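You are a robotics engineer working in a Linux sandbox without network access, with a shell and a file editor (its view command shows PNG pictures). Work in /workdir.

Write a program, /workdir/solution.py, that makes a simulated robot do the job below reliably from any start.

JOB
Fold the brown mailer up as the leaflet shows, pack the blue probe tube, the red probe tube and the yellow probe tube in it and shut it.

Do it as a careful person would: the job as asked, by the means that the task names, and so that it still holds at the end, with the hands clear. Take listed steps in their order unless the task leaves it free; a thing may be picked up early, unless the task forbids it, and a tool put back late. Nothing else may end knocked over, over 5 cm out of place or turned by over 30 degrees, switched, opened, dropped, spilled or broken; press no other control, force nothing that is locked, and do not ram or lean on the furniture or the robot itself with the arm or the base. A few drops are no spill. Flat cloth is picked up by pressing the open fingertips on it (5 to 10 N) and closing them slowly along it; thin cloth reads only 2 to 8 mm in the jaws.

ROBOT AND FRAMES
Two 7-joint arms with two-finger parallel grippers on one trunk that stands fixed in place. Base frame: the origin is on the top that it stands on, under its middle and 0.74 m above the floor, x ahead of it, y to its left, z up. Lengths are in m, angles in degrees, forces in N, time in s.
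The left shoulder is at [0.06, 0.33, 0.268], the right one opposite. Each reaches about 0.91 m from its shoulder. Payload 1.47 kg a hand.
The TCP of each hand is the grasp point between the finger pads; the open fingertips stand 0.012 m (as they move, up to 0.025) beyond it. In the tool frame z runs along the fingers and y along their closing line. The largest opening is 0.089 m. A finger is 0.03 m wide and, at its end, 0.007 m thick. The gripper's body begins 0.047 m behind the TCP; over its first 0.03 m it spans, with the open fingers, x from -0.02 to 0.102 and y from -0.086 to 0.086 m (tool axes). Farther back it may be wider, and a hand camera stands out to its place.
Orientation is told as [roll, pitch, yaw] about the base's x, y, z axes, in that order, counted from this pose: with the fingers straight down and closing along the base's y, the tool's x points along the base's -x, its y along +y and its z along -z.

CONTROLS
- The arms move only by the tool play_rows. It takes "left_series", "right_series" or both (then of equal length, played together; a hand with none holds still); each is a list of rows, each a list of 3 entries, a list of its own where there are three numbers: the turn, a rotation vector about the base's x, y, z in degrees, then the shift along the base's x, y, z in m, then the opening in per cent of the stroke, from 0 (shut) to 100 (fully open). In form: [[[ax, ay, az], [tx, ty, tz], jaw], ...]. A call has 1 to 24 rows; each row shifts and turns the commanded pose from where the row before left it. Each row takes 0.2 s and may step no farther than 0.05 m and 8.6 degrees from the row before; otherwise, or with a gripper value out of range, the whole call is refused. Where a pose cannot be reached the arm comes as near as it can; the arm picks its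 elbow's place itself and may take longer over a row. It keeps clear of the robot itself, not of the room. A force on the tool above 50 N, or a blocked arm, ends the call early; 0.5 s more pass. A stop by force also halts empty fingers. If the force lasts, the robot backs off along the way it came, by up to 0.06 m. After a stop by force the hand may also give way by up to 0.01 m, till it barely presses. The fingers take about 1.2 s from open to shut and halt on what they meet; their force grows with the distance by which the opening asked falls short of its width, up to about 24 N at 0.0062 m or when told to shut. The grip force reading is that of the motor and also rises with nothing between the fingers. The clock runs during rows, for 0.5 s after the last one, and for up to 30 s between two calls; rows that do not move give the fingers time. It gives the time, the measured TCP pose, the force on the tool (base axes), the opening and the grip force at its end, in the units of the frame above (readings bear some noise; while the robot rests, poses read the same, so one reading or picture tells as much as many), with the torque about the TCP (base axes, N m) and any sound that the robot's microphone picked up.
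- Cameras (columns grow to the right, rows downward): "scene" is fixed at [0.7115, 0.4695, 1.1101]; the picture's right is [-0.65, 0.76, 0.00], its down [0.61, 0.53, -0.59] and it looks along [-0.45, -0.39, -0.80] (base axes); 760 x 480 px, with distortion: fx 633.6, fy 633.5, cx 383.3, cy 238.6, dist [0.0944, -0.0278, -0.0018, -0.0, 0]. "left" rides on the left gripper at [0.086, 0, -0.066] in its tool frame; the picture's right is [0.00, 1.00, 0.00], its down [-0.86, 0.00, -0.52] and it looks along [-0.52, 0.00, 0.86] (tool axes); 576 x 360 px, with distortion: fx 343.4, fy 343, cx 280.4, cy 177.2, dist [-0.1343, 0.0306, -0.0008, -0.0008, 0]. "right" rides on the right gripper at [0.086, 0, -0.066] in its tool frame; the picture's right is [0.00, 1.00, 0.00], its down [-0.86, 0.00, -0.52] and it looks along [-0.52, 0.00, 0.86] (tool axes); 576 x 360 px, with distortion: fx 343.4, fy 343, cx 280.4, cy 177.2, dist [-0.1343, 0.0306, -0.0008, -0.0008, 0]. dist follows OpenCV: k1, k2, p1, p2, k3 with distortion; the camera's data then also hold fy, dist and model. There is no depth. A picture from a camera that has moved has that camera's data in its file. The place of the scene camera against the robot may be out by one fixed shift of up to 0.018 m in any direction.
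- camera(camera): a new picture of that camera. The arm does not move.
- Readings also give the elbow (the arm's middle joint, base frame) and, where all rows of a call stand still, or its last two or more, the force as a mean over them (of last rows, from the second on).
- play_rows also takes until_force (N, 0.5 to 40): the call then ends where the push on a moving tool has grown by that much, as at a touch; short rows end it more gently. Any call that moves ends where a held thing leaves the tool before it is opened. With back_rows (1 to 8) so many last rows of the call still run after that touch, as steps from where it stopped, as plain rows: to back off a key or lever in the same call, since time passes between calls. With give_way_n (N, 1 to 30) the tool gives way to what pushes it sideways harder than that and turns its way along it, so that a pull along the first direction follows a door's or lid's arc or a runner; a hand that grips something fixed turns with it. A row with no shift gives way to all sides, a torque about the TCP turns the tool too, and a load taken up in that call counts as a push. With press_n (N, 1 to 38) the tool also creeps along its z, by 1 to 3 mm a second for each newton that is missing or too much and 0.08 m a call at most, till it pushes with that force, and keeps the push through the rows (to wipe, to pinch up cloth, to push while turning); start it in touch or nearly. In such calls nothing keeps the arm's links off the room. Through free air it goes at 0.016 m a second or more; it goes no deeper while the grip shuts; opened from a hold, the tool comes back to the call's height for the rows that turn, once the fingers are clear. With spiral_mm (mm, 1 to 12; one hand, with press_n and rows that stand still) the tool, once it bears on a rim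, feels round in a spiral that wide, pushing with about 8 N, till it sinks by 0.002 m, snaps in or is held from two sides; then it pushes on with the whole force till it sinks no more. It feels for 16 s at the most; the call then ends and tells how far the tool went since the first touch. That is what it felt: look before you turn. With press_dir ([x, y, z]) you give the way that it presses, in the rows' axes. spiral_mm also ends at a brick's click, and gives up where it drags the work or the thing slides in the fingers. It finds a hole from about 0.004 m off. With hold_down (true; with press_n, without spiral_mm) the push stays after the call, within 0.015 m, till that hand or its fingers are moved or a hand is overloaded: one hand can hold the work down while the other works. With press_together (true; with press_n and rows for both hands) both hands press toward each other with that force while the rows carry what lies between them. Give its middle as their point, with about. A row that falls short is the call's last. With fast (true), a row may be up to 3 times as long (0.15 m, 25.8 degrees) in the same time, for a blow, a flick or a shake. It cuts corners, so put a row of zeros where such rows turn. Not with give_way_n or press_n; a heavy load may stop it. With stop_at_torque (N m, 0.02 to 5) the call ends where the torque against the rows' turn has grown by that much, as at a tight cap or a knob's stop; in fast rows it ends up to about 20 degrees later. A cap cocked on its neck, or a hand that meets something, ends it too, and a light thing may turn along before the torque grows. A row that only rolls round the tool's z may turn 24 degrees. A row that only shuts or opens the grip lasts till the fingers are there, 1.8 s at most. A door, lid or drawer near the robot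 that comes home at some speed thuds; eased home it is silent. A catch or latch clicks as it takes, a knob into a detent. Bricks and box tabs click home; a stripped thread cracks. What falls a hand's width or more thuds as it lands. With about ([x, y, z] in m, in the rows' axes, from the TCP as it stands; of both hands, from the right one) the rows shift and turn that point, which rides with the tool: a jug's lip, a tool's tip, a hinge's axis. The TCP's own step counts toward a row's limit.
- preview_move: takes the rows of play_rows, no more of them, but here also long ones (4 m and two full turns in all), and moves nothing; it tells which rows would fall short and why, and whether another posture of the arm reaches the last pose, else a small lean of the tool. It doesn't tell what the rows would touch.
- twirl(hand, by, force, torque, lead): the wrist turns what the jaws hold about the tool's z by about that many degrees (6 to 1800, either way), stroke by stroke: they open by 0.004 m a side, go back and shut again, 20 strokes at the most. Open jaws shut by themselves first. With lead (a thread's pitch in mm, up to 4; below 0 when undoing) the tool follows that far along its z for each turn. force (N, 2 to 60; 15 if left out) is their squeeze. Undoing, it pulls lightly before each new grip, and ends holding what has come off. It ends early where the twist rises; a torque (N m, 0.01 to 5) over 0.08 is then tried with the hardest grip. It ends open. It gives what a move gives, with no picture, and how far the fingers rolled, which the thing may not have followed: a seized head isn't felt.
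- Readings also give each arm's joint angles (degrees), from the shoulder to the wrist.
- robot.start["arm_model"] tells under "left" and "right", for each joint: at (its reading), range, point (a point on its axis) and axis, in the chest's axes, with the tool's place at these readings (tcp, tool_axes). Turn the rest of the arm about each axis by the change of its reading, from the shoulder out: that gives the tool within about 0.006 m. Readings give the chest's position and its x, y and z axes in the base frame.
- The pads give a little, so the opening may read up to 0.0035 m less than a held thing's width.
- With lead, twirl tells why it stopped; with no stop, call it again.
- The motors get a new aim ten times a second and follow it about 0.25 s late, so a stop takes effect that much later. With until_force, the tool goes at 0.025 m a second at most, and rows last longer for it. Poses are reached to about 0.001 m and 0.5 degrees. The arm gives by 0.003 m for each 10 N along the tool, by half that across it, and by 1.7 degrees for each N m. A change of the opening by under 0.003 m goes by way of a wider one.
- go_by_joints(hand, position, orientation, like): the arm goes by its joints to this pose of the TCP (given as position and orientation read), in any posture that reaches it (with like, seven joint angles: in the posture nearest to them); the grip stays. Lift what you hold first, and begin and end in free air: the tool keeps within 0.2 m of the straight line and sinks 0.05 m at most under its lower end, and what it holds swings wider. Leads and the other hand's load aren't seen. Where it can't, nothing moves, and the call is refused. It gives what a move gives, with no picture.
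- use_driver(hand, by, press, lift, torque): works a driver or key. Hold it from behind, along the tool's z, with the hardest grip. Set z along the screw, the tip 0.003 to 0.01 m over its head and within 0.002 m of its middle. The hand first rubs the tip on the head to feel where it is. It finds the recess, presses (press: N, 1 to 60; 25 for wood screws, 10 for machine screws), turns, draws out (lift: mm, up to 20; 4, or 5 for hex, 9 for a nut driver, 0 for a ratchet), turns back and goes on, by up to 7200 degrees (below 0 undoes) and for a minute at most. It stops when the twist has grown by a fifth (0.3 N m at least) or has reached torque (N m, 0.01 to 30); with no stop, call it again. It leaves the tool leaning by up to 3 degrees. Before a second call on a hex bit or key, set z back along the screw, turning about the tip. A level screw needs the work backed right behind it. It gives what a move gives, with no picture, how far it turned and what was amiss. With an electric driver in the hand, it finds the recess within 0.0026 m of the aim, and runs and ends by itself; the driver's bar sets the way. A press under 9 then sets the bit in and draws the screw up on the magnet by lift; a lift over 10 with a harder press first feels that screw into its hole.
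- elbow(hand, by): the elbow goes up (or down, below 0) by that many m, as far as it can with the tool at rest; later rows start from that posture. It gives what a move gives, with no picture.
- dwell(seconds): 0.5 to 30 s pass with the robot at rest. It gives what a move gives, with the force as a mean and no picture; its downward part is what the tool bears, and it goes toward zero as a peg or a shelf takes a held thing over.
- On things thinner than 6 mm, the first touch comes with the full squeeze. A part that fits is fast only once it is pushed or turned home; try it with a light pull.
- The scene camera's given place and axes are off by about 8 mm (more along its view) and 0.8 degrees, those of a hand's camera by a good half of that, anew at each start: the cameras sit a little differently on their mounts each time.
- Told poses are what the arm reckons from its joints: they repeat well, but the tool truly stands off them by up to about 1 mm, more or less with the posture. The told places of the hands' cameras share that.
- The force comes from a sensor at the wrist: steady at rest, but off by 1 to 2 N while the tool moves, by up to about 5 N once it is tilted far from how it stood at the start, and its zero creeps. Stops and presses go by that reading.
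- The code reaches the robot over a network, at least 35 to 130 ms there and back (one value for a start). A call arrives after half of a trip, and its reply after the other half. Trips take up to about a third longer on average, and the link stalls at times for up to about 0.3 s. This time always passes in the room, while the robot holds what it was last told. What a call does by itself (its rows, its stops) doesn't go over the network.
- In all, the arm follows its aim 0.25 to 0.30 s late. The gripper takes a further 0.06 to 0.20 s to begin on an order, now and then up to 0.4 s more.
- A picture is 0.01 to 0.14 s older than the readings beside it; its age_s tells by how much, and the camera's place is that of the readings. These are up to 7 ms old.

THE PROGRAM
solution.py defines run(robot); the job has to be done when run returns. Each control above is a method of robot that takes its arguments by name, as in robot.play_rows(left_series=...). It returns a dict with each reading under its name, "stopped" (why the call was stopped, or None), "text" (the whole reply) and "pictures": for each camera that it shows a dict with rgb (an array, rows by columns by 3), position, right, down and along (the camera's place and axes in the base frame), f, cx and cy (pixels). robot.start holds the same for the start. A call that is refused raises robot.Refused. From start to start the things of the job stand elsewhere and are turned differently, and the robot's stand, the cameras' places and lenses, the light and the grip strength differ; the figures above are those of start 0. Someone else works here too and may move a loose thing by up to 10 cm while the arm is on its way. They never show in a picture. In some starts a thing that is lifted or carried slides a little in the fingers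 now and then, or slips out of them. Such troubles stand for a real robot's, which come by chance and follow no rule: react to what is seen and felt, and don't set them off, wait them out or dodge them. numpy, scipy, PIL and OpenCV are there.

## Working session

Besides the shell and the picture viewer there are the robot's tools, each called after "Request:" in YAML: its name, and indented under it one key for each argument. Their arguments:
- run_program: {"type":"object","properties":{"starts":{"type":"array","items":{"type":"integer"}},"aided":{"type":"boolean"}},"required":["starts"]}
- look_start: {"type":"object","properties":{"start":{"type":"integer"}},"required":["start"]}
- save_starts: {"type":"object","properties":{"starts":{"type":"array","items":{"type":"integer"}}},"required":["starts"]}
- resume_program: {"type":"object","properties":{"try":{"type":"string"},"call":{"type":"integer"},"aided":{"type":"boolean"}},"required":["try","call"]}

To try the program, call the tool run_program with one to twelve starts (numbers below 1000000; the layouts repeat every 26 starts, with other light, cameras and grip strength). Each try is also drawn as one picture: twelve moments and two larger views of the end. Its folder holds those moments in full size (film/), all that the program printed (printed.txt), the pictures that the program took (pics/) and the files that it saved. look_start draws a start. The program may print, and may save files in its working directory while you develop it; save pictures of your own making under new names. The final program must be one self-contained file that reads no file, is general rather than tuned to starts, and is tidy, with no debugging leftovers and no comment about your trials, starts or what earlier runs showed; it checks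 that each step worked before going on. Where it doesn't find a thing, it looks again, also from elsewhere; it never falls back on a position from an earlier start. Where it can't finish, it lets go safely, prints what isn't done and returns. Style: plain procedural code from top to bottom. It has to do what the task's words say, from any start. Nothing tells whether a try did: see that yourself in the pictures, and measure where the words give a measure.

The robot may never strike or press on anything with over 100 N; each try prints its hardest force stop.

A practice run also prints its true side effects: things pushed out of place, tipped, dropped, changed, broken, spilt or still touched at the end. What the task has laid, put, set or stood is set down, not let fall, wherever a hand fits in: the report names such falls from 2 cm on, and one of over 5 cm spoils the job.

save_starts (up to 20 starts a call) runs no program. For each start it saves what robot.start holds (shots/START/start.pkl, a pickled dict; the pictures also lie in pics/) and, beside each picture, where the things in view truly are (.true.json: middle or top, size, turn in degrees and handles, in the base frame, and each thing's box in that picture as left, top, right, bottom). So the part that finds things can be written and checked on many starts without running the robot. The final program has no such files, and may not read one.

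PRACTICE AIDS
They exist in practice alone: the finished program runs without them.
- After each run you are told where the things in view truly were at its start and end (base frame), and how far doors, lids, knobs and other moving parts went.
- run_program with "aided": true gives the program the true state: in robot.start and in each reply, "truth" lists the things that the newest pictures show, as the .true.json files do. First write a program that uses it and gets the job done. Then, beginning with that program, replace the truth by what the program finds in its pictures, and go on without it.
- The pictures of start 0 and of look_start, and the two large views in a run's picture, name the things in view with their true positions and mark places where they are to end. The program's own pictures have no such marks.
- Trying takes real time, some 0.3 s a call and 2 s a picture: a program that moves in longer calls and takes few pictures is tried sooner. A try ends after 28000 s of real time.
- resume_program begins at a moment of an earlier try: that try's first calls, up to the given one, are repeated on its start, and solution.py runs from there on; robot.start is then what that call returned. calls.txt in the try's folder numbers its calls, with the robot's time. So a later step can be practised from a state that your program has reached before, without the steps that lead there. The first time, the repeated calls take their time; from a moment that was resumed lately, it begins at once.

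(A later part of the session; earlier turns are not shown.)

```bash
cd /workdir; cat src/d_steps.py
```

```text
# ---------------------------------------------------------------- holding and turning the mailer

def hold_down(spot, axes, opening=0.0, force=22.0, x=0.0):
    """Press the mailer on the bench with the right fingertips at spot, and see where it then lies."""
    pose = fingertips(at(*spot), axes, opening, x)
    walls_up = state["folds"]["front"] > 20
    travel("right", moved(pose, UP * max(12, 68 * walls_up - spot[2])), 110 if walls_up else 60)
    touch_down("right", pose)
    press("right", force, stay=True)
    planned = at(*spot)
    look_at_mailer()
    if np.linalg.norm(at(*spot) - planned) > 14:
        raise Trouble("the mailer moved before it was held")


def pinch_front_wall(v):
    """Take the upright front wall between the right fingers."""
    go_to_rest("left")
    u = 49 + 36 / np.tan(np.radians(state["folds"]["front"]))
    pose = (at((49 + u) / 2, v, 46), tool(UP, (0, 1, 0)), 36.0)
    travel("right", moved(pose, UP * 42), 105)
    if move("right", [pose], step=5, until_force=4):
        raise Trouble("the right hand met something above the front wall")
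    set_opening("right", 0)
    if not 1.5 < opening_of("right") < 6:
        raise Trouble("the front wall is not between the right fingers")


def carry(places, **options):
    """Slide the mailer through places with the right hand, which keeps its place on it."""
    position, axes, opening = pose_of("right")
    origin, frame = box_frame()
    position, axes = frame.T @ (position - origin), frame.T @ axes
    way = [(origin + frame @ position, frame @ axes, opening) for origin, frame in map(box_frame, places)]
    for first in range(0, len(way), 14):
        move("right", way[first:first + 14], step=22, **options)
        if not options and first + 17 < len(way):
            raise_elbow("right")
    state["place"] = np.array(places[-1], float)


def turn_mailer(wish, yaw, v=0.0, also=None):
    """Bring the mailer to yaw, as near to wish as there is room; also names folds to leave room for."""
    places = plan_turn(wish, yaw, v, {**state["folds"], **(also or {})})
    error = state["place"] - places[-1]
    if np.hypot(*error[:2]) > 20 or abs(error[2]) > 8:
        pinch_front_wall(v)
        carry(places)
        pose = moved(pose_of("right"), opening=36)
        move("right", [pose] * 3 + [moved(pose, UP * 65)])


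# ---------------------------------------------------------------- front and back wall

def wall_pose(wall, reach, v, axes, angle, steep):
    """The closed left fingers behind the front (1) or back (-1) wall, reach from its hinge."""
    (c, s), (ce, se) = cs(angle), cs(max(angle, steep))
    point = at(wall * (49 + reach * c + 1.5 * s - 11 * ce), v, 1.5 + reach * s - 1.5 * c - 11 * se)
    return fingertips(point, axes, x=-16)


def crease_wall(name, pose_at, leave_at, peak, rows):
    """Push a wall over from below, again and farther until it stays nearly upright."""
    for _ in range(3):
        angle = state["folds"][name]
        if angle > 76:
            return
        first = pose_at(max(-4, angle - 30))
        out = moved(first, unit(-first[1][:, 2] * (1, 1, 0)) * 30)
        travel("left", moved(out, UP * 50), 0)
        move("left", [out, first] + [pose_at(a) for a in np.linspace(max(0, angle - 25), peak, rows)])
        wait(4 if name == "front" else 7)
        move("left", leave_at(peak))
        state["folds"][name] = max(angle, 0.54 * peak)
        look_at_mailer()
        peak = min(peak + 8, 168)
    if state["folds"][name] < 70:
        raise Trouble(f"the {name} wall does not stay up")


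def fold_front_wall():
    if state["folds"]["front"] > 76:
        return
    # The hands work on the mailer's right part where it lies far to the left, to keep the arms apart.
    v = np.clip(125 - state["place"][1], -135, 30)

    def finger_gap():
        return min(at(96, v + 35 + half, 0)[0] for half in (-18, 18)) - state["bench front"]

    go_to_rest("left")
    for _ in range(6):
        if finger_gap() > 8:
            break
        # The pressing fingers take the blank along until its front wall overhangs the bench.
        pose = fingertips(at(-10, max(v, -70), 3), tool(UP, (-1, 0, 0)), STROKE)
        travel("right", moved(pose, UP * 15), 70)
        touch_down("right", pose)
        press("right", 8, rows=3)
        carry([state["place"] + (min(1.5 * (15 - finger_gap()), 130), 0, 0)], press_n=8, press_dir=[0, 0, -1])
        lift("right", 35)
        look_at_mailer()
    else:
        raise Trouble("the blank cannot be drawn to the bench's edge")
    hold_down((-30, v, 3), tool(UP, (-1, 0, 0)), STROKE)

    def pose_at(angle):
        return wall_pose(1, 58.5, v + 35, tool(lean(0, 42), (1, 0, 0)), angle, 48)

    def leave_at(peak):
        return [pose_at(a) for a in np.linspace(peak - 10, 60, 6)] + [moved(pose_at(60), UP * 30, back=60)]

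    crease_wall("front", pose_at, leave_at, 156, 20)


def fold_back_wall():
    """The lid and its tuck flap overhang the bench and serve as the lever."""
    if state["folds"]["back"] > 76:
        return
    turn_mailer((265, 150), -90, also={"back": 143})
    hold_down((20, 174, 3), tool(lean(90, 25), (0, 1, 0)), 31, x=16)

    def pose_at(angle, reach=None):
        reach = reach or (np.interp(angle, [95, 125], [207, 58]) if state["folds"]["back"] < 30 else 58)
        return wall_pose(-1, reach, 20, tool(lean(180, 38), (-1, 0, 0)), angle, 52)

    def leave_at(peak):
        way = [pose_at(a, 58) for a in np.linspace(peak - 12, 100, 4)]
        return way + [(at(-200, 20, 100), *way[-1][1:]), (at(-230, 20, 240), *way[-1][1:])]

    crease_wall("back", pose_at, leave_at, 152, 30)


# ---------------------------------------------------------------- ears, side walls and wings

FINGER_CORNERS = np.array([(x, y * half, -z) for x in (-16, 16) for y in (-1, 1) for half, z in ((7, 0), (13, 10), (13, 24))])


def side_tool(side, azimuth, tilt):
    """The left hand leaning out over one end of the mailer, its camera toward the front."""
    return tool(lean(side * azimuth, tilt), lean(side * (azimuth - 90), 90))


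def flap_pose(name, u, reach, angle, axes):
    """The closed left fingers on the outer face of an ear or wing; u is a place on its flat hinge."""
    parent, (_, hinge_v), (side, _), _ = PANELS[name]
    turn, shift = panel_frames(state["folds"])[parent]
    flat, inward = along_box(0, side, 0), along_box(*turn[:, 2])
    c, s = cs(angle)
    outer = flat * s - inward * c
    stand_off = CARD / 2 - (FINGER_CORNERS @ axes.T @ outer).min()
    hinge = at(*(turn @ (u, hinge_v, CARD / 2) + shift))
    return fingertips(hinge + (flat * c + inward * s) * reach + outer * stand_off, axes)


def ear_pose(name, angle):
    wall = 1 if name[0] == "front ear" else -1
    azimuth = 90 + wall * np.interp(angle, [0, 90, 160], [-5, 0, 12 if wall > 0 else 25])
    axes = side_tool(name[1], azimuth, np.interp(angle, [0, 90, 160], [58, 50, 40]))
    u = wall * np.interp(angle, [60, 100, 160], [73, 71, 60])
    return flap_pose(name, u, np.interp(angle, [0, 90], [30, 36]), angle, axes)


def wing_pose(name, angle):
    axes = side_tool(name[1], np.interp(angle, [0, 90, 160], [95, 85, 55]), np.interp(angle, [90, 160], [50, 45]))
    return flap_pose(name, -165, 40, angle, axes)


def crease_flap(name, pose_at, peak):
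    """Sweep an ear or wing round to peak and keep it there for a while."""
    start = max(-17, state["folds"][name] - 25)
    first = pose_at(name, start)
    outside = moved(first, back=55)
    move("left", [moved(outside, UP * 45), outside, first] + [pose_at(name, a) for a in np.linspace(start + 5, peak, 14)])
    wait(3)
    move("left", [pose_at(name, a) for a in np.linspace(peak, 80, 5)] + [moved(pose_at(name, 80), UP * 30, back=50)])
    state["folds"][name] = max(state["folds"][name], 88)


def beside(side):
    """Bring the left hand from above to one end of the mailer."""
    travel("left", fingertips(at(0, side * 230, 130), side_tool(side, 90, 45)), 0)


def push_wall_upright(side, wall):
    axes = side_tool(side, 90 - wall * 32, 55)

    def pose_at(angle):
        c, s = cs(angle)
        outer = along_box(wall * s, 0, -c)
        corners = FINGER_CORNERS[FINGER_CORNERS[:, 2] == 0] @ axes.T
        point = at(wall * (49 + 38 * c), side * 100, 1.5 + 38 * s) + 1.5 * outer
        return fingertips(point - corners[np.argmin(corners @ outer)], axes)

    outside = moved(pose_at(50), along_box(0, side * 70, 20))
    move("left", [outside, pose_at(50), pose_at(75), pose_at(94)], step=15)
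    wait(1.5)
    move("left", [pose_at(50), outside])
    name = "front" if wall > 0 else "back"
    state["folds"][name] = max(state["folds"][name], 83)


def hold_floor(side, v=52):
    """Hold the floor, v from its middle toward the far end from side."""
    back = lean(0, 10) if side > 0 else lean(90, 8)
    hold_down((12, -side * v, 3), tool(back, (1, 0, 0)), force=20)


def fold_ears(side):
    ears = [("back ear", side), ("front ear", side)]
    peak = 148 if state["locked"] else 158
    for _ in range(4):
        short = [name for name in ears if state["folds"][name] < 78]
        leaning = [wall for wall, name in ((1, "front"), (-1, "back")) if state["folds"][name] < 79]
        if not short and not leaning:
            return
        beside(side)
        for name in short:
            crease_flap(name, ear_pose, peak)
        if not short:
            for wall in leaning:
                push_wall_upright(side, wall)
        look_at_mailer()
        peak = min(peak + 8, 172)
    if min(state["folds"][name] for name in ears + ["front", "back"]) < 70:
        raise Trouble("the ears do not stay folded in")


def roll_pose(side, v, z, tilt, opening):
    """The left hand across the side wall, the end of its inner finger's pad at (v, z)."""
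    axes = tool(spin((0, 1, 0), 2) @ lean(side * 90, tilt), (1, 0, 0))
    outward = axes[:, 1] * np.sign(axes[:, 1] @ along_box(0, side, 0))
    return fingertips(at(12, side * v, z) + outward * opening / 2, axes, opening)


def roll_side(side):
    """Raise the outer wall from below, roll the inner wall over the ears and close the fingers on both."""
    way = [(230, 60, 30, 45), (265, 20, 30, 45), (262, -30, 35, 45)]
    for angle in np.linspace(-16, 80, 11):
        (c, s), reach = cs(angle), np.interp(angle, [-16, 20, 80], [120, 114, 98])
        way.append((119 + reach * c, 1.5 + reach * s, np.interp(angle, [30, 80], [47, 32]), 45))
    for angle in np.linspace(90, 180, 7):
        c, s = cs(angle)
        way.append((119 + 36 * c + 7 * s, 62 + 36 * s, np.interp(angle, [90, 150, 180], [30, 12, 8]), 45))
    way += [(86, 48, 4, 40), (90, 36, 2, 33), (95, 27, 0, 26), (100, 23, 0, 21), (104, 23, 0, 16), (108, 25, 0, 12)]
    way = [roll_pose(side, *step) for step in way]
    travel("left", moved(way[0], UP * 50), 0)
    move("left", way[:4])
    move("left", way[4:], step=10)
    for rise in (0, 3, 6):
        move("left", [moved(roll_pose(side, 110.5, 27 + rise, 0, 10), opening=0)])
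        thickness = opening_of("left")
        if thickness < 11:
            break
    # Sliding down with a light squeeze draws the inner wall's tab into the mouth of its slot.
    set_opening("left", thickness - 0.9)
    move("left", [moved(pose_of("left"), UP * -13)], step=2, until_force=24)
    set_opening("left", 27)
    lift("left", 115)
    for part in ("outer wall", "wall top", "inner wall"):
        state["folds"][part, side] = 90
    if not 7 < thickness < 13:
        raise Trouble(f"the side wall is {thickness:.0f} mm thick between the fingers")


def lock_side(side, force):
    """Press on the wall's top, which drives the inner wall's tab into its slot."""
    pose = fingertips(at(8, side * 113, 64), tool(lean(0, 10), (1, 0, 0)))
    move("left", [moved(pose, UP * 28)] * 4 + [moved(pose, UP * 9)])
    move("left", [moved(pose, UP * -7)], step=4, until_force=2)
    press("left", force, rows=8)
    move("left", [moved(pose, UP * 28), moved(pose, along_box(0, side * 70, 70))])


def fold_side(side):
    if side in state["locked"]:
        return
    turn_mailer(*(((255, 150), 0) if side > 0 else ((235, 125), 205)))
    hold_floor(side)
    fold_ears(side)
    clicks = state["clicks"]
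    roll_side(side)
    for force in (24, 31, 38):
        lock_side(side, force)
        if state["clicks"] > clicks:
            break
    else:
        raise Trouble("the side wall's tab did not click into its slot")
    state["locked"].append(side)
    state["folds"].update({("front ear", side): 90, ("back ear", side): 90})
    look_at_mailer()


def fold_wing(side):
    name, peak = ("wing", side), 172
    if side > 0:
        turn_mailer((250, 140), 0, v=-30)
        hold_floor(side, 35)
    for _ in range(3):
        if state["folds"][name] > 84:
            break
        beside(side)
        crease_flap(name, wing_pose, peak)
        look_at_mailer()
        peak = min(peak + 8, 186)
    if not 76 < state["folds"][name] < 108:
        raise Trouble("a wing of the lid does not stay folded in")


# ---------------------------------------------------------------- packing

def grip_pose(tube, along=0.0, tilt=0.0, opening=32.0):
    """The right fingers on either side of a tube's upper half, along from its middle."""
    axis = lean(tube[2], 90)
    point = np.array([*tube[:2], 10]) + axis * along
    return moved(fingertips(point, tool_axes(lean(tube[2], tilt), axis), TUBE_WIDTH), opening=opening)


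def grip_tube(pose):
    travel("right", moved(pose, UP * 18), 0)
    if move("right", [pose], step=5, until_force=4):
        raise Trouble("the right hand came down on something beside the tube")
    set_opening("right", 12)
    if not TUBE_WIDTH - 3.5 < opening_of("right") < TUBE_WIDTH + 2.5:
        raise Trouble("no tube is between the right fingers")


def in_easy_reach(tube):
    return (np.linalg.norm(tube[:2] - ARM_BASE["right"]) > 205 and np.linalg.norm(tube[:2]) > 145
            and tube[0] > 90 and tube[1] < state["place"][1] - 130)


def draw_tube_out(colour):
    """Draw a tube by its front end to a free spot where it can be taken by its middle."""
    tube = state["tubes"][colour]
    others = [t for name, t in state["tubes"].items() if name != colour]
    x = min(210, state["bench front"] - 112)

    def room(y):
        points = np.linspace((x - 102, y), (x + 102, y), 12)
        return min([distance_to_tube(points, other).min() for other in others] + [40]) - 0.05 * abs(y + 70)

    goal = np.array([x, max(np.arange(-120, -10, 10.0), key=room), 0])
    grip_tube(grip_pose(tube, 80, 18))
    held = grip_pose(goal, 80, 18, opening=12)
    move("right", [moved(pose_of("right"), UP * 2), moved(held, UP * 2), held], step=12)
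    set_opening("right", 34)
    lift("right", 80)
    state["tubes"][colour] = goal


def lay_tube_in():
    axes = tool(UP, (0, 1, 0))

    def above(u, z):
        return moved(fingertips(at(u, 0, z), axes, TUBE_WIDTH), opening=12)

    before = see_held_tube()
    lift("right", 60)
    move("right", [above(110, 85), above(60, 88), above(15, 85)], step=20)
    see_held_tube()
    if opening_of("right") < TUBE_WIDTH - 3.5:
        raise Trouble("the tube slipped out of the right hand")
    if move("right", [above(15, 22)], step=5, until_force=3):
        raise Trouble("the tube met something on its way into the mailer")
    move("right", [above(15, 11)], step=4, until_force=1.5)
    set_opening("right", 23)
    lift("right", 110)


def shove_tubes_back():
    """With one finger inside the front wall and one outside, push the tubes toward the back wall."""
    axes, opening = tool(UP, (0, 1, 0)), 66.0

    def finger_at(u, z):
        return fingertips(at(u + 7 + opening / 2, 0, z), axes, opening)

    move("right", [finger_at(16, 85), finger_at(31, 78)])
    if move("right", [finger_at(31, 13)], step=5, until_force=4):
        raise Trouble("the right hand met something in the mailer")
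    move("right", [finger_at(-2, 13), finger_at(10, 13), finger_at(20, 90)], step=10)


def pack_tubes():
    while state["tubes"]:
        turn_mailer((250, 140), 0)
        go_to_rest("left")
        colour = max(state["tubes"], key=lambda name: state["tubes"][name][1])
        if not in_easy_reach(state["tubes"][colour]):
            look_at_tube(colour, moved(grip_pose(state["tubes"][colour], 80, 18, 60), UP * 100))
            draw_tube_out(colour)
        look_at_tube(colour, moved(grip_pose(state["tubes"][colour], 45, 0, 60), UP * 105))
        grip_tube(grip_pose(state["tubes"][colour]))
        lay_tube_in()
        del state["tubes"][colour]
        look_into_mailer()
        if state["tubes"]:
            shove_tubes_back()
            look_into_mailer()


# ---------------------------------------------------------------- shutting

def slope(angle):
    """A direction (u, z) that leans from upright toward the front by angle."""
    return np.array(cs(angle)[::-1])


def lid_point(back, lid, s, tuck=0.0, r=0.0):
    """A point (u, z) on the outer face: s along the lid, then r along its tuck flap.

    back is the back wall's fold, lid the lid's lean from upright and tuck the flap's fold.
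    """
    return ((-49, 1.5) + 59 * slope(back - 90) + s * slope(lid) + r * slope(lid + tuck)
            + 1.5 * slope(lid + tuck - 90))


def lid_pose(middle, v, tilt, opening):
    return fingertips(at(middle[0], v, middle[1]), tool(lean(0, tilt), (0, 1, 0)), opening)


def finger_on(point, finger, tilt, opening):
    """The front (1) or rear (-1) left finger with its pad's end at point."""
    return lid_pose(point - finger * opening / 2 * slope(tilt + 90), -20, tilt, opening)


def corner_grip(lid, tuck, s=70, r=27):
    """The left fingers across the fold of lid and tuck flap, which keeps the flap bent in."""
    a, b = lid_point(91, lid, s), lid_point(91, lid, 95, tuck, r)
    return lid_pose((a + b) / 2, -20, np.degrees(np.arctan2(a[1] - b[1], b[0] - a[0])), np.linalg.norm(b - a))


def crease_tuck():
    """Crease the tuck flap lightly: its spring against the front wall is what keeps the lid shut."""
    hinge = (-49, 1.5) + 154 * slope(-5)

    def astride(tilt, opening, r=20):
        return lid_pose(hinge + r * slope(tilt), 30, tilt, opening)

    turn, shift = panel_frames(state["folds"])["lid"]
    offset = (turn @ (-203, 0, 1.5) + shift)[0] - hinge[0] - 3
    first = moved(astride(30, 62), along_box(offset, 0, 0))
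    travel("left", moved(first, UP * 45), 250)
    if move("left", [first], step=5, until_force=5):
        raise Trouble("the left hand came down on the tuck flap")
    move("left", [astride(30, 6)])
    move("left", [astride(tilt, 6) for tilt in np.linspace(35, 100, 12)])
    wait(4)
    move("left", [astride(tilt, 6) for tilt in np.linspace(95, 65, 5)] + [astride(65, 20), astride(65, 20, 75)])
    state["folds"]["tuck"] = 52


def swing_lid_shut():
    def on_flap(lid, tuck, tilt=14, opening=65, r=32):
        return finger_on(lid_point(86, lid, 95, tuck, r), 1, tilt, opening)

    def on_lid(lid, s, tilt, opening):
        return finger_on(lid_point(91, lid, s), -1, tilt, opening)

    first = on_flap(2, min(40, state["folds"]["tuck"] - 12))
    travel("left", moved(first, UP * 30), 250)
    move("left", [first])
    move("left", [on_flap(5, 62), on_flap(9, 80), on_flap(15, 105), on_flap(15, 116, 5, 55, 29), corner_grip(20, 118)], step=10)
    for grip in ((34, 118), (48, 121), (60, 124), (68, 124, 62, 24), (73, 121, 58, 21)):
        move("left", [corner_grip(*grip)], step=6)
    move("left", [on_lid(74, 58, 20, 38), on_lid(75, 58, 5, 45), on_lid(77, 60, -5, 60)], step=10)
    move("left", [on_lid(84, 68, -5, 60), on_lid(91, 68, -5, 60)], step=4, until_force=20)
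    press("left", 14, rows=8)
    wait(5)
    move("left", [moved(pose_of("left"), UP * 12)], step=3)
    state["folds"].update({"lid": 90, "tuck": 90, "back": 90})


def shut_lid():
    turn_mailer((min(285, state["bench front"] - 65), 40), 90, v=-30)
    hold_down((5, -120.5, 62), tool(lean(-90, 15), (0, -1, 0)), 62, force=26, x=-11)
    look_along_lid()
    if state["folds"]["tuck"] < 30:
        crease_tuck()
        look_along_lid()
    swing_lid_shut()
    lift("left", 200)
    look_along_lid()
    go_to_rest("right")
    look_at_mailer()
    if state["folds"]["lid"] + state["folds"]["back"] < 174:
        raise Trouble("the lid does not stay shut")


# ---------------------------------------------------------------- the job

def let_go():
    """Open both hands, draw them back from the work and take them to where they wait."""
    for hand in ("left", "right"):
        pose = moved(pose_of(hand), opening=min(opening_of(hand) + 14, STROKE))
        try:
            move(hand, [pose] * 3 + [moved(pose, back=50)], step=15)
            go_to_rest(hand)
        except Trouble as trouble:
            print("While letting go:", trouble)


def run(robot):
    state.clear()
    state.update({"robot": robot, "reply": robot.start, "clicks": 0, "locked": [], "tubes": {},
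                  "folds": dict.fromkeys(PANELS, 0.0), "left opening": STROKE, "right opening": STROKE})
    steps = [("finding the mailer and the tubes", survey),
             ("folding the front wall", fold_front_wall),
             ("folding the back wall", fold_back_wall),
             ("folding the first side", lambda: fold_side(1)),
             ("folding the second side", lambda: fold_side(-1)),
             ("folding the first wing", lambda: fold_wing(-1)),
             ("folding the second wing", lambda: fold_wing(1)),
             ("packing the tubes", pack_tubes),
             ("shutting the lid", shut_lid)]
    run_steps(steps)
```

```bash
cd /workdir; cat src/c_vision.py src/z_truth.py
```

```text
# ---------------------------------------------------------------- pictures

FOCAL, CANVAS = 340.0, (640, 390)
COLOURS = ("blue", "red", "yellow")


def make_view(hand, picture):
    """A hand camera's picture without its distortion, sorted into materials.

    Each material has a shade that falls off across its edge, a map of where it is and a map of
    what counts as background to it. The bench's green serves to take out the colour cast.
    """
    lens = np.array([[picture["f"], 0, picture["cx"]], [0, picture["fy"], picture["cy"]], [0, 0, 1]])
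    ideal = np.array([[FOCAL, 0, CANVAS[0] / 2], [0, FOCAL, CANVAS[1] / 2], [0, 0, 1]])
    source = cv2.initUndistortRectifyMap(lens, np.array(picture["dist"], float), None, ideal, CANVAS, cv2.CV_32FC1)
    rgb = cv2.remap(cv2.GaussianBlur(np.float32(picture["rgb"]), (0, 0), 0.7), *source, cv2.INTER_LINEAR)
    red, green, blue = cv2.split(rgb + 6)
    warm, cool = np.log(red / green), np.log(blue / green)
    bench = (warm < -0.12) & (warm > -0.45) & (cool < -0.02) & (cool > -0.45) & (green > 60)
    if bench.sum() > 2000:
        warm, cool = warm - np.median(warm[bench]) - 0.29, cool - np.median(cool[bench]) - 0.21
    brown = warm + 0.55 * cool
    even = cv2.GaussianBlur(brown, (0, 0), 0.8)
    card = (even > -0.055) & (warm - cool > 0.24) & (cool > -0.9) & (warm < 0.65)
    ground = (even < -0.065) & (cool < -0.1) & (cool > -0.75)
    view = {"hand": hand, "position": np.array(picture["position"]) * 1000,
            "axes": np.array([picture["right"], picture["down"], picture["along"]]).T,
            "bench": bench & (green > 0.6 * np.median(green[bench])) if bench.any() else bench,
            "label": (np.hypot(warm, cool) < 0.2) & (green > 70),
            "mailer": (brown * green, card, ground)}
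    for colour, shade, found in (("blue", blue - red, (cool > 0.2) & (warm < -0.4) & (blue > 50)),
                                 ("red", red - green, (warm > 0.75) & (cool > -0.55) & (red > 45)),
                                 ("yellow", red + green - 2 * blue, (cool < -1.0) & (warm < 0.55) & (red > 60))):
        view[colour] = (shade, found, ~found & (rgb.sum(2) > 20))
    light = np.log(green)
    grain = np.abs(light - cv2.GaussianBlur(light, (0, 0), 2)) + np.abs(even - cv2.GaussianBlur(even, (0, 0), 2))
    view["grain"] = cv2.GaussianBlur(grain, (0, 0), 1.3)
    return view


def take_view(hand):
    return make_view(hand, state["robot"].camera(camera=hand)["pictures"][hand])


def camera_of(view, values=None):
    """Where the camera truly was: its told place, corrected by how it sits on its mount."""
    mount = np.array([(values or state["mounts"]).get((view["hand"], k), 0.0) for k in range(6)])
    return (view["position"] + view["axes"] @ mount[:3],
            view["axes"] @ Rotation.from_rotvec(mount[3:], degrees=True).as_matrix())


def project(camera, points):
    local = (points - camera[0]) @ camera[1]
    return FOCAL * local[..., :2] / np.maximum(local[..., 2:], 20) + np.divide(CANVAS, 2)


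def read(image, pixels):
    """The image's values at pixels (rows by columns by 2); zero outside of it."""
    return cv2.remap(np.float32(image), np.float32(pixels), None, cv2.INTER_LINEAR)


# ---------------------------------------------------------------- fitting shapes to pictures

def solid(outline, thickness):
    corners = np.array([(*corner, z) for z in (0, thickness) for corner in outline], float)
    return (corners, *rim_samples(outline, 6), thickness)


SOLIDS = {name: solid(panel[3], CARD) for name, panel in PANELS.items()}
SOLIDS["tube"] = solid(np.array([(-1, -1), (1, -1), (1, 1), (-1, 1)]) * (TUBE_WIDTH, TUBE_LENGTH) / 2, TUBE_WIDTH)


def frames_of(thing, values):
    """Turn and shift of each solid of the mailer, or of a tube, in the base frame."""
    origin, axes = box_frame((values["x"], values["y"], values["yaw"]))
    if thing == "mailer":
        return {name: (axes @ turn, origin + axes @ shift) for name, (turn, shift) in panel_frames(values).items()}
    return {"tube": (axes, origin + UP * values["z"])}


def placed(frames, owners, points):
    turns, shifts = (np.array(part)[owners] for part in zip(*frames.values()))
    return np.einsum("nij,nj->ni", turns, points) + shifts


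def within(polygon, points):
    """Which points lie in a convex polygon."""
    sides, offsets = np.roll(polygon, -1, 0) - polygon, points[:, None] - polygon
    turns = sides[:, 0] * offsets[..., 1] - sides[:, 1] * offsets[..., 0]
    return (turns > 0).all(1) | (turns < 0).all(1)


def silhouette(frames, camera):
    """Points on the outline that the camera sees: their solids, places on those, and normals in the picture."""
    hulls, found = [], []
    for owner, (name, (turn, shift)) in enumerate(frames.items()):
        corners, rim, outward, thickness = SOLIDS[name]
        hulls.append(cv2.convexHull(np.float32(project(camera, corners @ turn.T + shift)))[:, 0])
        eye = (camera[0] - shift) @ turn
        on_top = (eye[2] > thickness / 2) ^ (np.sum((eye - rim) * outward, 1) > 0)
        points = rim * (1, 1, 0) + np.outer(on_top, UP * thickness)
        pixels = project(camera, points @ turn.T + shift)
        run = project(camera, (points + np.cross(UP, outward)) @ turn.T + shift) - pixels
        length = np.linalg.norm(run, axis=1)
        normals = run[:, ::-1] * (1, -1) / (length[:, None] + 1e-9)
        normals *= np.sign(np.sum(normals * (pixels - hulls[-1].mean(0)), 1))[:, None]
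        found.append([part[length > 0.3] for part in (np.full(len(rim), owner), points, pixels, normals)])
    owners, points, pixels, normals = map(np.concatenate, zip(*found))
    free = ~np.any([within(hull, pixels + gap * normals) for hull in hulls for gap in (2, 5)], 0)
    return owners[free], points[free], normals[free]


def search(views, thing, values, reach, step, turns):
    """The place on a grid round that of values where the thing's outline best parts it from the ground."""
    offsets = np.arange(-(reach // step), reach // step + 1) * step
    shifts = np.float32([(x, y, 0) for x in offsets for y in offsets])
    gap, best = 0.7 * step + 1.5, (-np.inf, None)
    for turn in turns:
        frames = frames_of(thing, {**values, "yaw": values["yaw"] + turn})
        score = -0.01 * (np.linalg.norm(shifts, axis=1) + abs(turn))
        for view in views:
            _, inside, outside = view[thing]
            if thing != "mailer":
                inside, outside = inside + 0.4 * view["label"], outside & ~view["label"]
            camera = camera_of(view, values)
            owners, points, normals = (part[::2] for part in silhouette(frames, camera))
            pixels = project(camera, placed(frames, owners, points) + shifts[:, None])
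            near, far = pixels - gap * normals, pixels + gap * normals
            score += np.sum(read(inside, near) * read(outside, far) - 0.3 * read(outside, near), 1)
        k = np.argmax(score)
        if score[k] > best[0]:
            best = score[k], {"x": values["x"] + shifts[k, 0], "y": values["y"] + shifts[k, 1], "yaw": values["yaw"] + turn}
    return {**values, **best[1]}


def nearest_edges(material, pixels, normals, reach):
    """How far along each normal the material's edge lies (nan: none), and where one could have been seen."""
    shade, inside, outside = material
    offsets = np.arange(-reach - 3, reach + 3.1, 0.5)
    line = pixels[:, None] + offsets[:, None] * normals[:, None]
    across = normals[:, None, ::-1] * (1, -1)
    shade, inside, outside = (np.mean([read(image, line + k * across) for k in (-2, 0, 2)], 0)
                              for image in (shade, inside, outside))
    fall = shade[:, 4:-8] - shade[:, 8:-4]
    fall = np.maximum(fall, 0) * (inside[:, :-12] > 0.5) * (outside[:, 12:] > 0.5)
    offsets = offsets[6:-6]
    peak = np.argmax(fall * (1 - 0.5 * (offsets / reach) ** 2), 1)
    weights = fall ** 3 * (np.abs(offsets - offsets[peak, None]) < 1.6)
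    found = weights.sum(1) > 1
    distance = np.where(found, weights @ offsets / np.maximum(weights.sum(1), 1), np.nan)
    return distance, np.mean(np.maximum(inside, outside) > 0.5, 1) > 0.85


def refine(views, thing, values, doubts, reaches=(10, 7, 4, 3)):
    """Adjust the values named in doubts until the thing's outline lies on its edges in all views.

    Also returns the share of the visible outline that then lies on an edge, and the remaining doubts.
    """
    keys, spread = list(doubts), np.array(list(doubts.values()), float)
    start, change = values, np.zeros(len(doubts))
    for reach in reaches:
        nudged = [values] + [{**values, key: values.get(key, 0.0) + 0.1} for key in keys]
        frames = [frames_of(thing, each) for each in nudged]
        slopes, distances, open_to_view = [], [], []
        for view in views:
            owners, points, normals = silhouette(frames[0], camera_of(view, values))
            pixels = np.array([project(camera_of(view, each), placed(frame, owners, points))
                               for each, frame in zip(nudged, frames)])
            distance, visible = nearest_edges(view[thing], pixels[0], normals, reach)
            slopes.append(np.sum((pixels[1:] - pixels[0]) * normals, 2).T / 0.1)
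            distances.append(distance)
            open_to_view.append(visible)
        slopes, distances, open_to_view = map(np.concatenate, (slopes, distances, open_to_view))
        found = ~np.isnan(distances)
        slopes, distances, step = slopes[found], distances[found], np.zeros(len(keys))
        for scale in (reach, reach / 2, reach / 3, reach / 4):
            weights = 0.5 / (1 + ((distances - slopes @ step) / scale) ** 2) ** 2
            knowledge = slopes.T * weights @ slopes + np.diag(spread ** -2)
            step = np.linalg.solve(knowledge, slopes.T * weights @ distances - change / spread ** 2)
        change += step
        values = {**start, **{key: start.get(key, 0.0) + delta for key, delta in zip(keys, change)}}
    on_edge = np.sum(np.abs(distances - slopes @ step) < 1.8)
    share = on_edge / (np.sum(open_to_view | found) + 5)
    return values, share, dict(zip(keys, np.sqrt(np.diag(np.linalg.inv(knowledge)))))


def hangs_on(name, other):
    return name is not None and (name == other or hangs_on(PANELS[name][0], other))


def fold_support(view, values, name):
    """How well the picture bears out the cut edges of a panel, and of those that hang on it."""
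    frames, camera = frames_of("mailer", values), camera_of(view, values)
    points, steps = [], []
    for part, (turn, shift) in frames.items():
        if hangs_on(part, name):
            _, rim, outward, _ = SOLIDS[part]
            cut = CUT_EDGES[part]
            points.append(rim[cut] @ turn.T + shift)
            steps.append(np.cross(UP, outward[cut]) @ turn.T)
    points, steps = np.concatenate(points), np.concatenate(steps)
    pixels = project(camera, points)
    weights = np.minimum(np.linalg.norm(project(camera, points + steps) - pixels, axis=1), 1.5)
    for part, (turn, shift) in frames.items():
        eye, rays = (camera[0] - shift) @ turn, (points - camera[0]) @ turn
        share = (CARD / 2 - eye[2]) / (rays[:, 2] + 1e-9)
        nearer = (share > 0) & ((1 - share) * np.linalg.norm(rays, axis=1) > 5)
        outline = cv2.convexHull(np.float32(PANELS[part][3]))[:, 0]
        weights *= ~(nearer & within(outline, (eye + share[:, None] * rays)[:, :2]))
    _, card, ground = view["mailer"]
    by_card, grain = cv2.dilate(np.uint8(card), np.ones((5, 5))), np.minimum(view["grain"] / 0.06, 1)
    return np.sum(weights * read(by_card * grain - 0.45 * (by_card | ground), pixels[None]))


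def cut_edges(name):
    """Which of a panel's rim points lie on a cut edge and not on a crease."""
    _, rim, outward, _ = SOLIDS[name]
    beyond = (rim + outward)[:, :2]
    return ~np.any([within(cv2.convexHull(np.float32(panel[3]))[:, 0], beyond)
                    for other, panel in PANELS.items() if other != name], 0)


CUT_EDGES = {name: cut_edges(name) for name in PANELS}


# ---------------------------------------------------------------- seeing the mailer

PLACE = ("x", "y", "yaw")
PLACE_DOUBTS = {"x": 8, "y": 8, "yaw": 4}


def fit_mailer(view, watched, reach):
    """Find the mailer within reach of where it should be, and the folds of the watched panels."""
    values = {**state["mounts"], **state["folds"], **dict(zip(PLACE, state["place"]))}
    doubts = {**PLACE_DOUBTS, **{name: 2.5 for name in PANELS if state["folds"][name] > 20 and name[0] not in SIDE_WALL},
              "lid": 1.0, "tuck": 1.0}
    if reach > 30:
        values = search([view], "mailer", values, reach, 9, np.arange(-1, 1.01, 0.1) * reach / 3)
    values = search([view], "mailer", values, 16, 4, np.arange(-6, 7, 2.0))
    settled = refine([view], "mailer", values, doubts)[0]
    for name, angles in watched.items():
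        support = [fold_support(view, {**settled, name: angle}, name) for angle in angles]
        if max(support) > 2:
            settled[name] = values[name] = angles[np.argmax(support)]
    return refine([view], "mailer", {**values, **{key: settled[key] for key in PLACE}}, doubts, (7, 4, 3))


SIDE_WALL = ("outer wall", "wall top", "inner wall")

# ======== development stand-ins: the measurements come from the truth ========
import json, pickle, os
def view_pose(target, azimuth, tilt, distance):
    axes = tool_axes(lean(azimuth, tilt), lean(azimuth, 90))
    return target + distance * lean(azimuth, tilt + 21) - axes @ CAMERA_IN_TOOL, axes, 60.0
NAMES = {'front wall': 'front', 'back wall': 'back', 'lid': 'lid', 'tuck flap': 'tuck'}
for w, sd in (('right', 1), ('left', -1)):
    for n in ('front ear', 'back ear', 'outer wall', 'wall top', 'inner wall'): NAMES[f'{w} {n}'] = (n, sd)
    NAMES[f'{w} lid wing'] = ('wing', sd)
TRUE = {'folds': dict.fromkeys(PANELS, 0.0), 'tubes': {}}
def short(k): return k if isinstance(k, str) else ''.join(w[0] for w in k[0].split()) + '+-'[k[1] < 0]
def absorb(r):
    seen = []
    for t in r.get('truth', []):
        n = t['name'].replace('brown mailer', '').strip()
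        if 'now' in t: TRUE['folds'][NAMES[n]] = t['now']; seen.append(NAMES[n])
        elif n == '': TRUE['place'] = np.array([t['centre'][0] * 1000, t['centre'][1] * 1000, t['yaw']]); TRUE['tilt'] = t.get('tilt')
        elif 'tube' in n: TRUE['tubes'][n.split()[0]] = np.array([t['centre'][0] * 1000, t['centre'][1] * 1000, wrap(t['yaw'], 180), t['centre'][2] * 1000])
    TRUE.setdefault('seen', set()).update(seen)
LOOKS = []
def picture(hand):
    r = state['robot'].camera(camera=hand); absorb(r); return r['pictures'][hand]
def keep(kind, pics, prior):
    import copy
    LOOKS.append(1)
    pickle.dump({'kind': kind, 'pics': pics, 'prior': prior, 'true': copy.deepcopy(TRUE)}, open(f'look{len(LOOKS):03d}.pkl', 'wb'))
    TRUE['seen'] = set()
def plain():
    import copy
    return copy.deepcopy({k: v for k, v in state.items() if k not in ('robot', 'reply')})
def say(*a): print('%4.0f c%d' % (state['reply']['time_s'], NCALL[0]), *a)
NCALL = [0]
def upright(x, y, z, azimuth=0.0, opening=STROKE):
    return np.array([x, y, z], float), tool_axes(UP, lean(azimuth, 90)), opening
def measure(hand, kind):
    prior = plain(); pics = [(hand, picture(hand))]
    picture('scene')
    seen = set(TRUE['seen'])
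    keep(kind, pics, prior)
    p = TRUE['place'].copy(); p[2] = state['place'][2] + wrap(p[2] - state['place'][2])
    d = [f'{short(k)}={v:.0f}' for k, v in TRUE['folds'].items() if abs(v - SHOWN.get(k, 0)) > 1.5]
    for k, v in TRUE['folds'].items():
        if abs(v - SHOWN.get(k, 0)) > 1.5: SHOWN[k] = v
    o, M = box_frame(p)
    inb = [f"{k[0]}({u:.0f},{v:.0f},{wrap(t[2]-p[2],180):.0f})" for k, t in TRUE['tubes'].items() for u, v, _ in [(np.r_[t[:2], 0] - o) @ M] if abs(u) < 60 and abs(v) < 100]
    say(*np.round(p).astype(int), 'off', *np.round(p - state['place']).astype(int), *d, *inb, f"TILT {TRUE['tilt']}" if TRUE['tilt'] else '')
    state['place'] = p; state['folds'].update({k: TRUE['folds'][k] for k in seen})
def look_at_mailer():
    x, y, _ = state['place']
    travel('left', upright(x + 175, y - 15, 240), 0 if pose_of('left')[0][0] > x + 140 else 150)
    measure('left', 'mailer')
def look_along_lid():
    travel('left', (at(10, 105, 290), tool(lean(0, 15), (0, 1, 0)), 62.0), 270)
    measure('left', 'lid')
def look_into_mailer():
    lift('right', 200)
    move('right', [(at(30, 55, 235), tool(UP, (0, 1, 0)), 66.0)], step=48)
    measure('right', 'inside')
SHOWN = {}
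def look_at_tube(colour, pose):
    prior = plain()
    travel('right', pose, 125)
    keep('tube ' + colour, [('right', picture('right'))], prior)
    state['tubes'][colour] = TRUE['tubes'][colour][:3].copy(); say(colour, *state['tubes'][colour])
def survey():
    go_to_rest('right'); go_to_rest('left'); pics = [('right', picture('right'))]
    for hand, views in (('left', ((270, 30, 250, -90), (420, 110, 220, 0), (440, 240, 260, 0))), ('right', ((400, 10, 250, 0), (290, 50, 210, -90), (240, -20, 280, -90)))):
        for view in views:
            move(hand, [upright(*view)], step=48); pics.append((hand, picture(hand)))
        if hand == 'left': go_to_rest(hand)
    go_to_rest('right')
    picture('scene'); state['place'] = TRUE['place'].copy()
    def ground(c):
        a = cv2.GaussianBlur(c['rgb'], (0, 0), 1).astype(float)
        v, u = np.nonzero((a[..., 1] > 1.15 * a[..., 0]) & (a[..., 1] > 50) & (a[..., 1] > a[..., 2]))
        n = cv2.undistortPoints(np.c_[u, v].astype(float)[:, None], np.array([[c['f'], 0, c['cx']], [0, c['fy'], c['cy']], [0, 0, 1]]), np.array(c['dist'], float))[:, 0]
        d = n[:, :1] * c['right'] + n[:, 1:] * c['down'] + c['along']
        return (c['position'] - d * (c['position'][2] / d[:, 2:])) * 1000
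    state['bench front'] = round(np.percentile(ground(pics[1][1])[:, 0], 99.7) / 50) * 50 - 2
    state['bench left'] = np.percentile(ground(pics[3][1])[:, 1], 99.7)
    state['tubes'] = {k: v[:3].copy() for k, v in TRUE['tubes'].items()}
    keep('survey', pics, plain()); say(state['place'], 'bench', state['bench front'], round(state['bench left']))
def see_held_tube():
    keep('held', [('right', picture('right'))], plain())
_call = call
def call(control, **a):
    r = _call(control, **a)
    if 'leant' in r['text']: say('LEANT', [l for l in r['text'].split('\n') if 'leant' in l])
    if 'heard' in r['text']: say([l for l in r['text'].split('\n') if 'heard' in l][0])
    return r
class Counting:
    def __init__(s, robot): s.r = robot; s.Refused = robot.Refused
    def __getattr__(s, n):
        def f(**k):
            NCALL[0] += 1; return getattr(s.r, n)(**k)
        return f
def run_steps(steps):
    import traceback
    state['robot'] = Counting(state['robot'])
    first = state.get('first', 0)
    if RESUME:
        d = pickle.loads(RESUME); first = d['step']; state.update(d['state']); TRUE.update(d['true']); NCALL[0] = d['call']; SHOWN.update(TRUE['folds'])
    for k, (name, step) in list(enumerate(steps))[first:LAST]:
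        pickle.dump({'step': k, 'state': plain(), 'true': TRUE, 'call': NCALL[0]}, open(f'step{k}.pkl', 'wb'))
        say('==', k, name)
        for attempt in range(2):
            try:
                if attempt: look_at_mailer()
                step(); break
            except Trouble as t:
                say('TROUBLE', t, *[f'{f.name}' for f in traceback.extract_tb(t.__traceback__)[1:]])
                r = state['reply']; print(*[l[:160].replace('left', 'L').replace('right', 'R') for l in r['text'].split('\n') if l.split(':')[0].split('_')[-1] in ('position', 'joint angles') or 'contact' in l or 'reach' in l], sep='; ')
                picture('scene'); picture('left'); picture('right'); let_go()
        else: return
    say('done')
```

```bash
cd /workdir; cat dev/vt.py dev/v1.py dev/v2.py; ls runs/047_start5 runs/048_start21; ls shots/5; du -sh runs; nproc; free -g
```

```text
import sys,time,glob,pickle; sys.path.insert(0,'/workdir')
import numpy as np, cv2
from dev.util import sheet
G={}; exec(''.join(open(f'/workdir/src/{n}.py').read() for n in('a_motion','b_model','c_vision')),G); globals().update(G)
def pic_of(p):
    lens=np.array([[p["f"],0,p["cx"]],[0,p["fy"],p["cy"]],[0,0,1]]); ideal=np.array([[FOCAL,0,CANVAS[0]/2],[0,FOCAL,CANVAS[1]/2],[0,0,1]])
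    return cv2.undistort(p['rgb'],lens,np.array(p['dist'],float),None,ideal) if 0 else cv2.remap(p['rgb'],*cv2.initUndistortRectifyMap(lens,np.array(p['dist'],float),None,ideal,CANVAS,cv2.CV_32FC1),cv2.INTER_LINEAR)
def draw(p,view,thing,values,im=None,k=2,wire=False):
    if im is None: im=cv2.resize(pic_of(p),None,fx=k,fy=k,interpolation=cv2.INTER_CUBIC)
    fr=frames_of(thing,values); cam=camera_of(view,values)
    if wire:
        for n,(t,s) in fr.items():
            q=project(cam,SOLIDS[n][1]@t.T+s)
            for x in q: cv2.circle(im,tuple(((x+0.5)*k-0.5).round().astype(int).tolist()),1,(0,255,255),-1)
    o,pt,n=silhouette(fr,cam); px=project(cam,placed(fr,o,pt)); d,vis=nearest_edges(view[thing],px,n,3)
    for x,e,v in zip(px,d,vis): cv2.circle(im,tuple(((x+0.5)*k-0.5).round().astype(int).tolist()),2,(0,255,0) if abs(e)<1.8 else (255,0,0) if v or e==e else (60,60,255),-1)
    return im
from vt import *
M={}
for d in sorted(glob.glob('/workdir/runs/04[38]_*')):
    try: l=pickle.load(open(d+'/look001.pkl','rb'))
    except: continue
    t0=time.time(); views=[make_view(h,p) for h,p in l['pics']]; t1=time.time()
    v={**dict.fromkeys(PANELS,0.0),'x':240,'y':190,'yaw':0}
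    v=search([views[k] for k in(1,3,6)],'mailer',v,190,12,np.arange(-180,180,6.)+90); t2=time.time(); c=[v[k] for k in('x','y','yaw')]
    v=search(views[1:],'mailer',v,10,5,(-4,-2,0,2,4))
    D={'x':20,'y':20,'yaw':10,**{(h,k):(3 if k<3 else 0.5) for h in('left','right') for k in range(6)}}
    v,sh,sd=refine(views,'mailer',v,D,(14,10,7,4,3,3))
    print(d[-11:],np.round(c),np.round([v[k] for k in('x','y','yaw')]-l['true']['place'],1),'%.2f'%sh,*[np.round([v[h,k] for k in range(6)],1) for h in('left','right')],np.round(list(sd.values())[:9],1),'%.1f %.1f %.1f'%(t1-t0,t2-t1,time.time()-t2))
    M[d.split('start')[1]]={k:x for k,x in v.items() if k[0] in('left','right')}
pickle.dump(M,open('/workdir/v/mounts.pkl','wb'))
sheet([draw(p,w,'mailer',v) for (h,p),w in list(zip(l['pics'],views))[1:5]],cols=2,w=1000)
from vt import *
M=pickle.load(open('/workdir/v/mounts.pkl','rb')); ims=[]; lab=[]
def short(k): return k if isinstance(k, str) else ''.join(w[0] for w in k[0].split()) + '+-'[k[1] < 0]
show=sys.argv[2:]
for d in sorted(glob.glob('/workdir/runs/'+sys.argv[1])):
  for f in sorted(glob.glob(d+'/look*.pkl')):
    l=pickle.load(open(f,'rb'))
    if l['kind'] not in('mailer','lid','inside'): continue
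    state.clear(); state.update(l['prior']); state['mounts']=M[d.split('start')[1]]; h,p=l['pics'][0]; t0=time.time(); view=make_view(h,p)
    T=l['true']; F=state['folds']; W={}
    for sd in(1,-1):
        if sd in state['locked']: F['outer wall',sd]=89.5;F['wall top',sd]=84;F['inner wall',sd]=95.5
        else:
            if F['back']>60 and abs(wrap(state['place'][2]-(0 if sd>0 else 205)))<30: W['front ear',sd]=W['back ear',sd]=np.arange(-6,125,3.)
        if len(state['locked'])==2 and F['lid']<50: W['wing',sd]=np.arange(-6,125,3.)
    if F['back']<20: W['front']=np.arange(0,110,3.)
    elif abs(wrap(state['place'][2]+90))<30: W['back']=np.arange(0,110,3.)
    if l['kind']=='lid' and F['lid']<50: W['tuck']=np.arange(-6,100,3.)
    v,sh,sd=fit_mailer(view,W,16 if np.linalg.norm((T['place']-state['place'])[:2])<16 else 120)
    e=np.array([v[k] for k in PLACE])-T['place']; e[2]=wrap(e[2])
    bad=[f"{short(k)} {v[k]:.0f}/{T['folds'][k]:.0f}"+('' if k in T['seen'] else '?') for k in PANELS if (k in W or k in sd) and abs(v[k]-T['folds'][k])>(3 if k in T['seen'] else 12)]
    tag=d[-11:].strip('/')[:3]+'_'+d.split('start')[1]+'.'+f[-6:-4]
    print(tag,l['kind'][0],'%4.0f'%state['place'][2],*['%4.1f'%x for x in e],'sh %.2f'%sh,'sd',*['%.1f'%sd[k] for k in PLACE],*bad,'%.1fs'%(time.time()-t0))
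    if tag in show: ims.append(draw(p,view,'mailer',v,wire=True)); lab.append(tag)
if ims: sheet(ims,cols=2,w=1000,labels=lab)
runs/047_start5:
calls.txt
film
film.png
look001.pkl
look002.pkl
look003.pkl
look004.pkl
look005.pkl
look006.pkl
look007.pkl
look008.pkl
look009.pkl
look010.pkl
look011.pkl
look012.pkl
look013.pkl
look014.pkl
look015.pkl
look016.pkl
look017.pkl
look018.pkl
look019.pkl
look020.pkl
look021.pkl
look022.pkl
look023.pkl
look024.pkl
look025.pkl
look026.pkl
look027.pkl
look028.pkl
pics
printed.txt
solution.py
step4.pkl
step5.pkl
step6.pkl
step7.pkl
step8.pkl

runs/048_start21:
calls.txt
film
film.png
look001.pkl
look002.pkl
look003.pkl
look004.pkl
look005.pkl
look006.pkl
look007.pkl
look008.pkl
look009.pkl
look010.pkl
look011.pkl
look012.pkl
look013.pkl
look014.pkl
look015.pkl
look016.pkl
look017.pkl
look018.pkl
look019.pkl
look020.pkl
look021.pkl
look022.pkl
look023.pkl
look024.pkl
look025.pkl
look026.pkl
look027.pkl
look028.pkl
look029.pkl
look030.pkl
look031.pkl
look032.pkl
look033.pkl
look034.pkl
look035.pkl
look036.pkl
look037.pkl
pics
printed.txt
solution.py
step0.pkl
step1.pkl
step2.pkl
step3.pkl
step4.pkl
step5.pkl
step6.pkl
step7.pkl
step8.pkl
pics
start.pkl
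830M	runs
2
               total        used        free      shared  buff/cache   available
Mem:               3           0           3           0           0           3
Swap:              0           0           0
```

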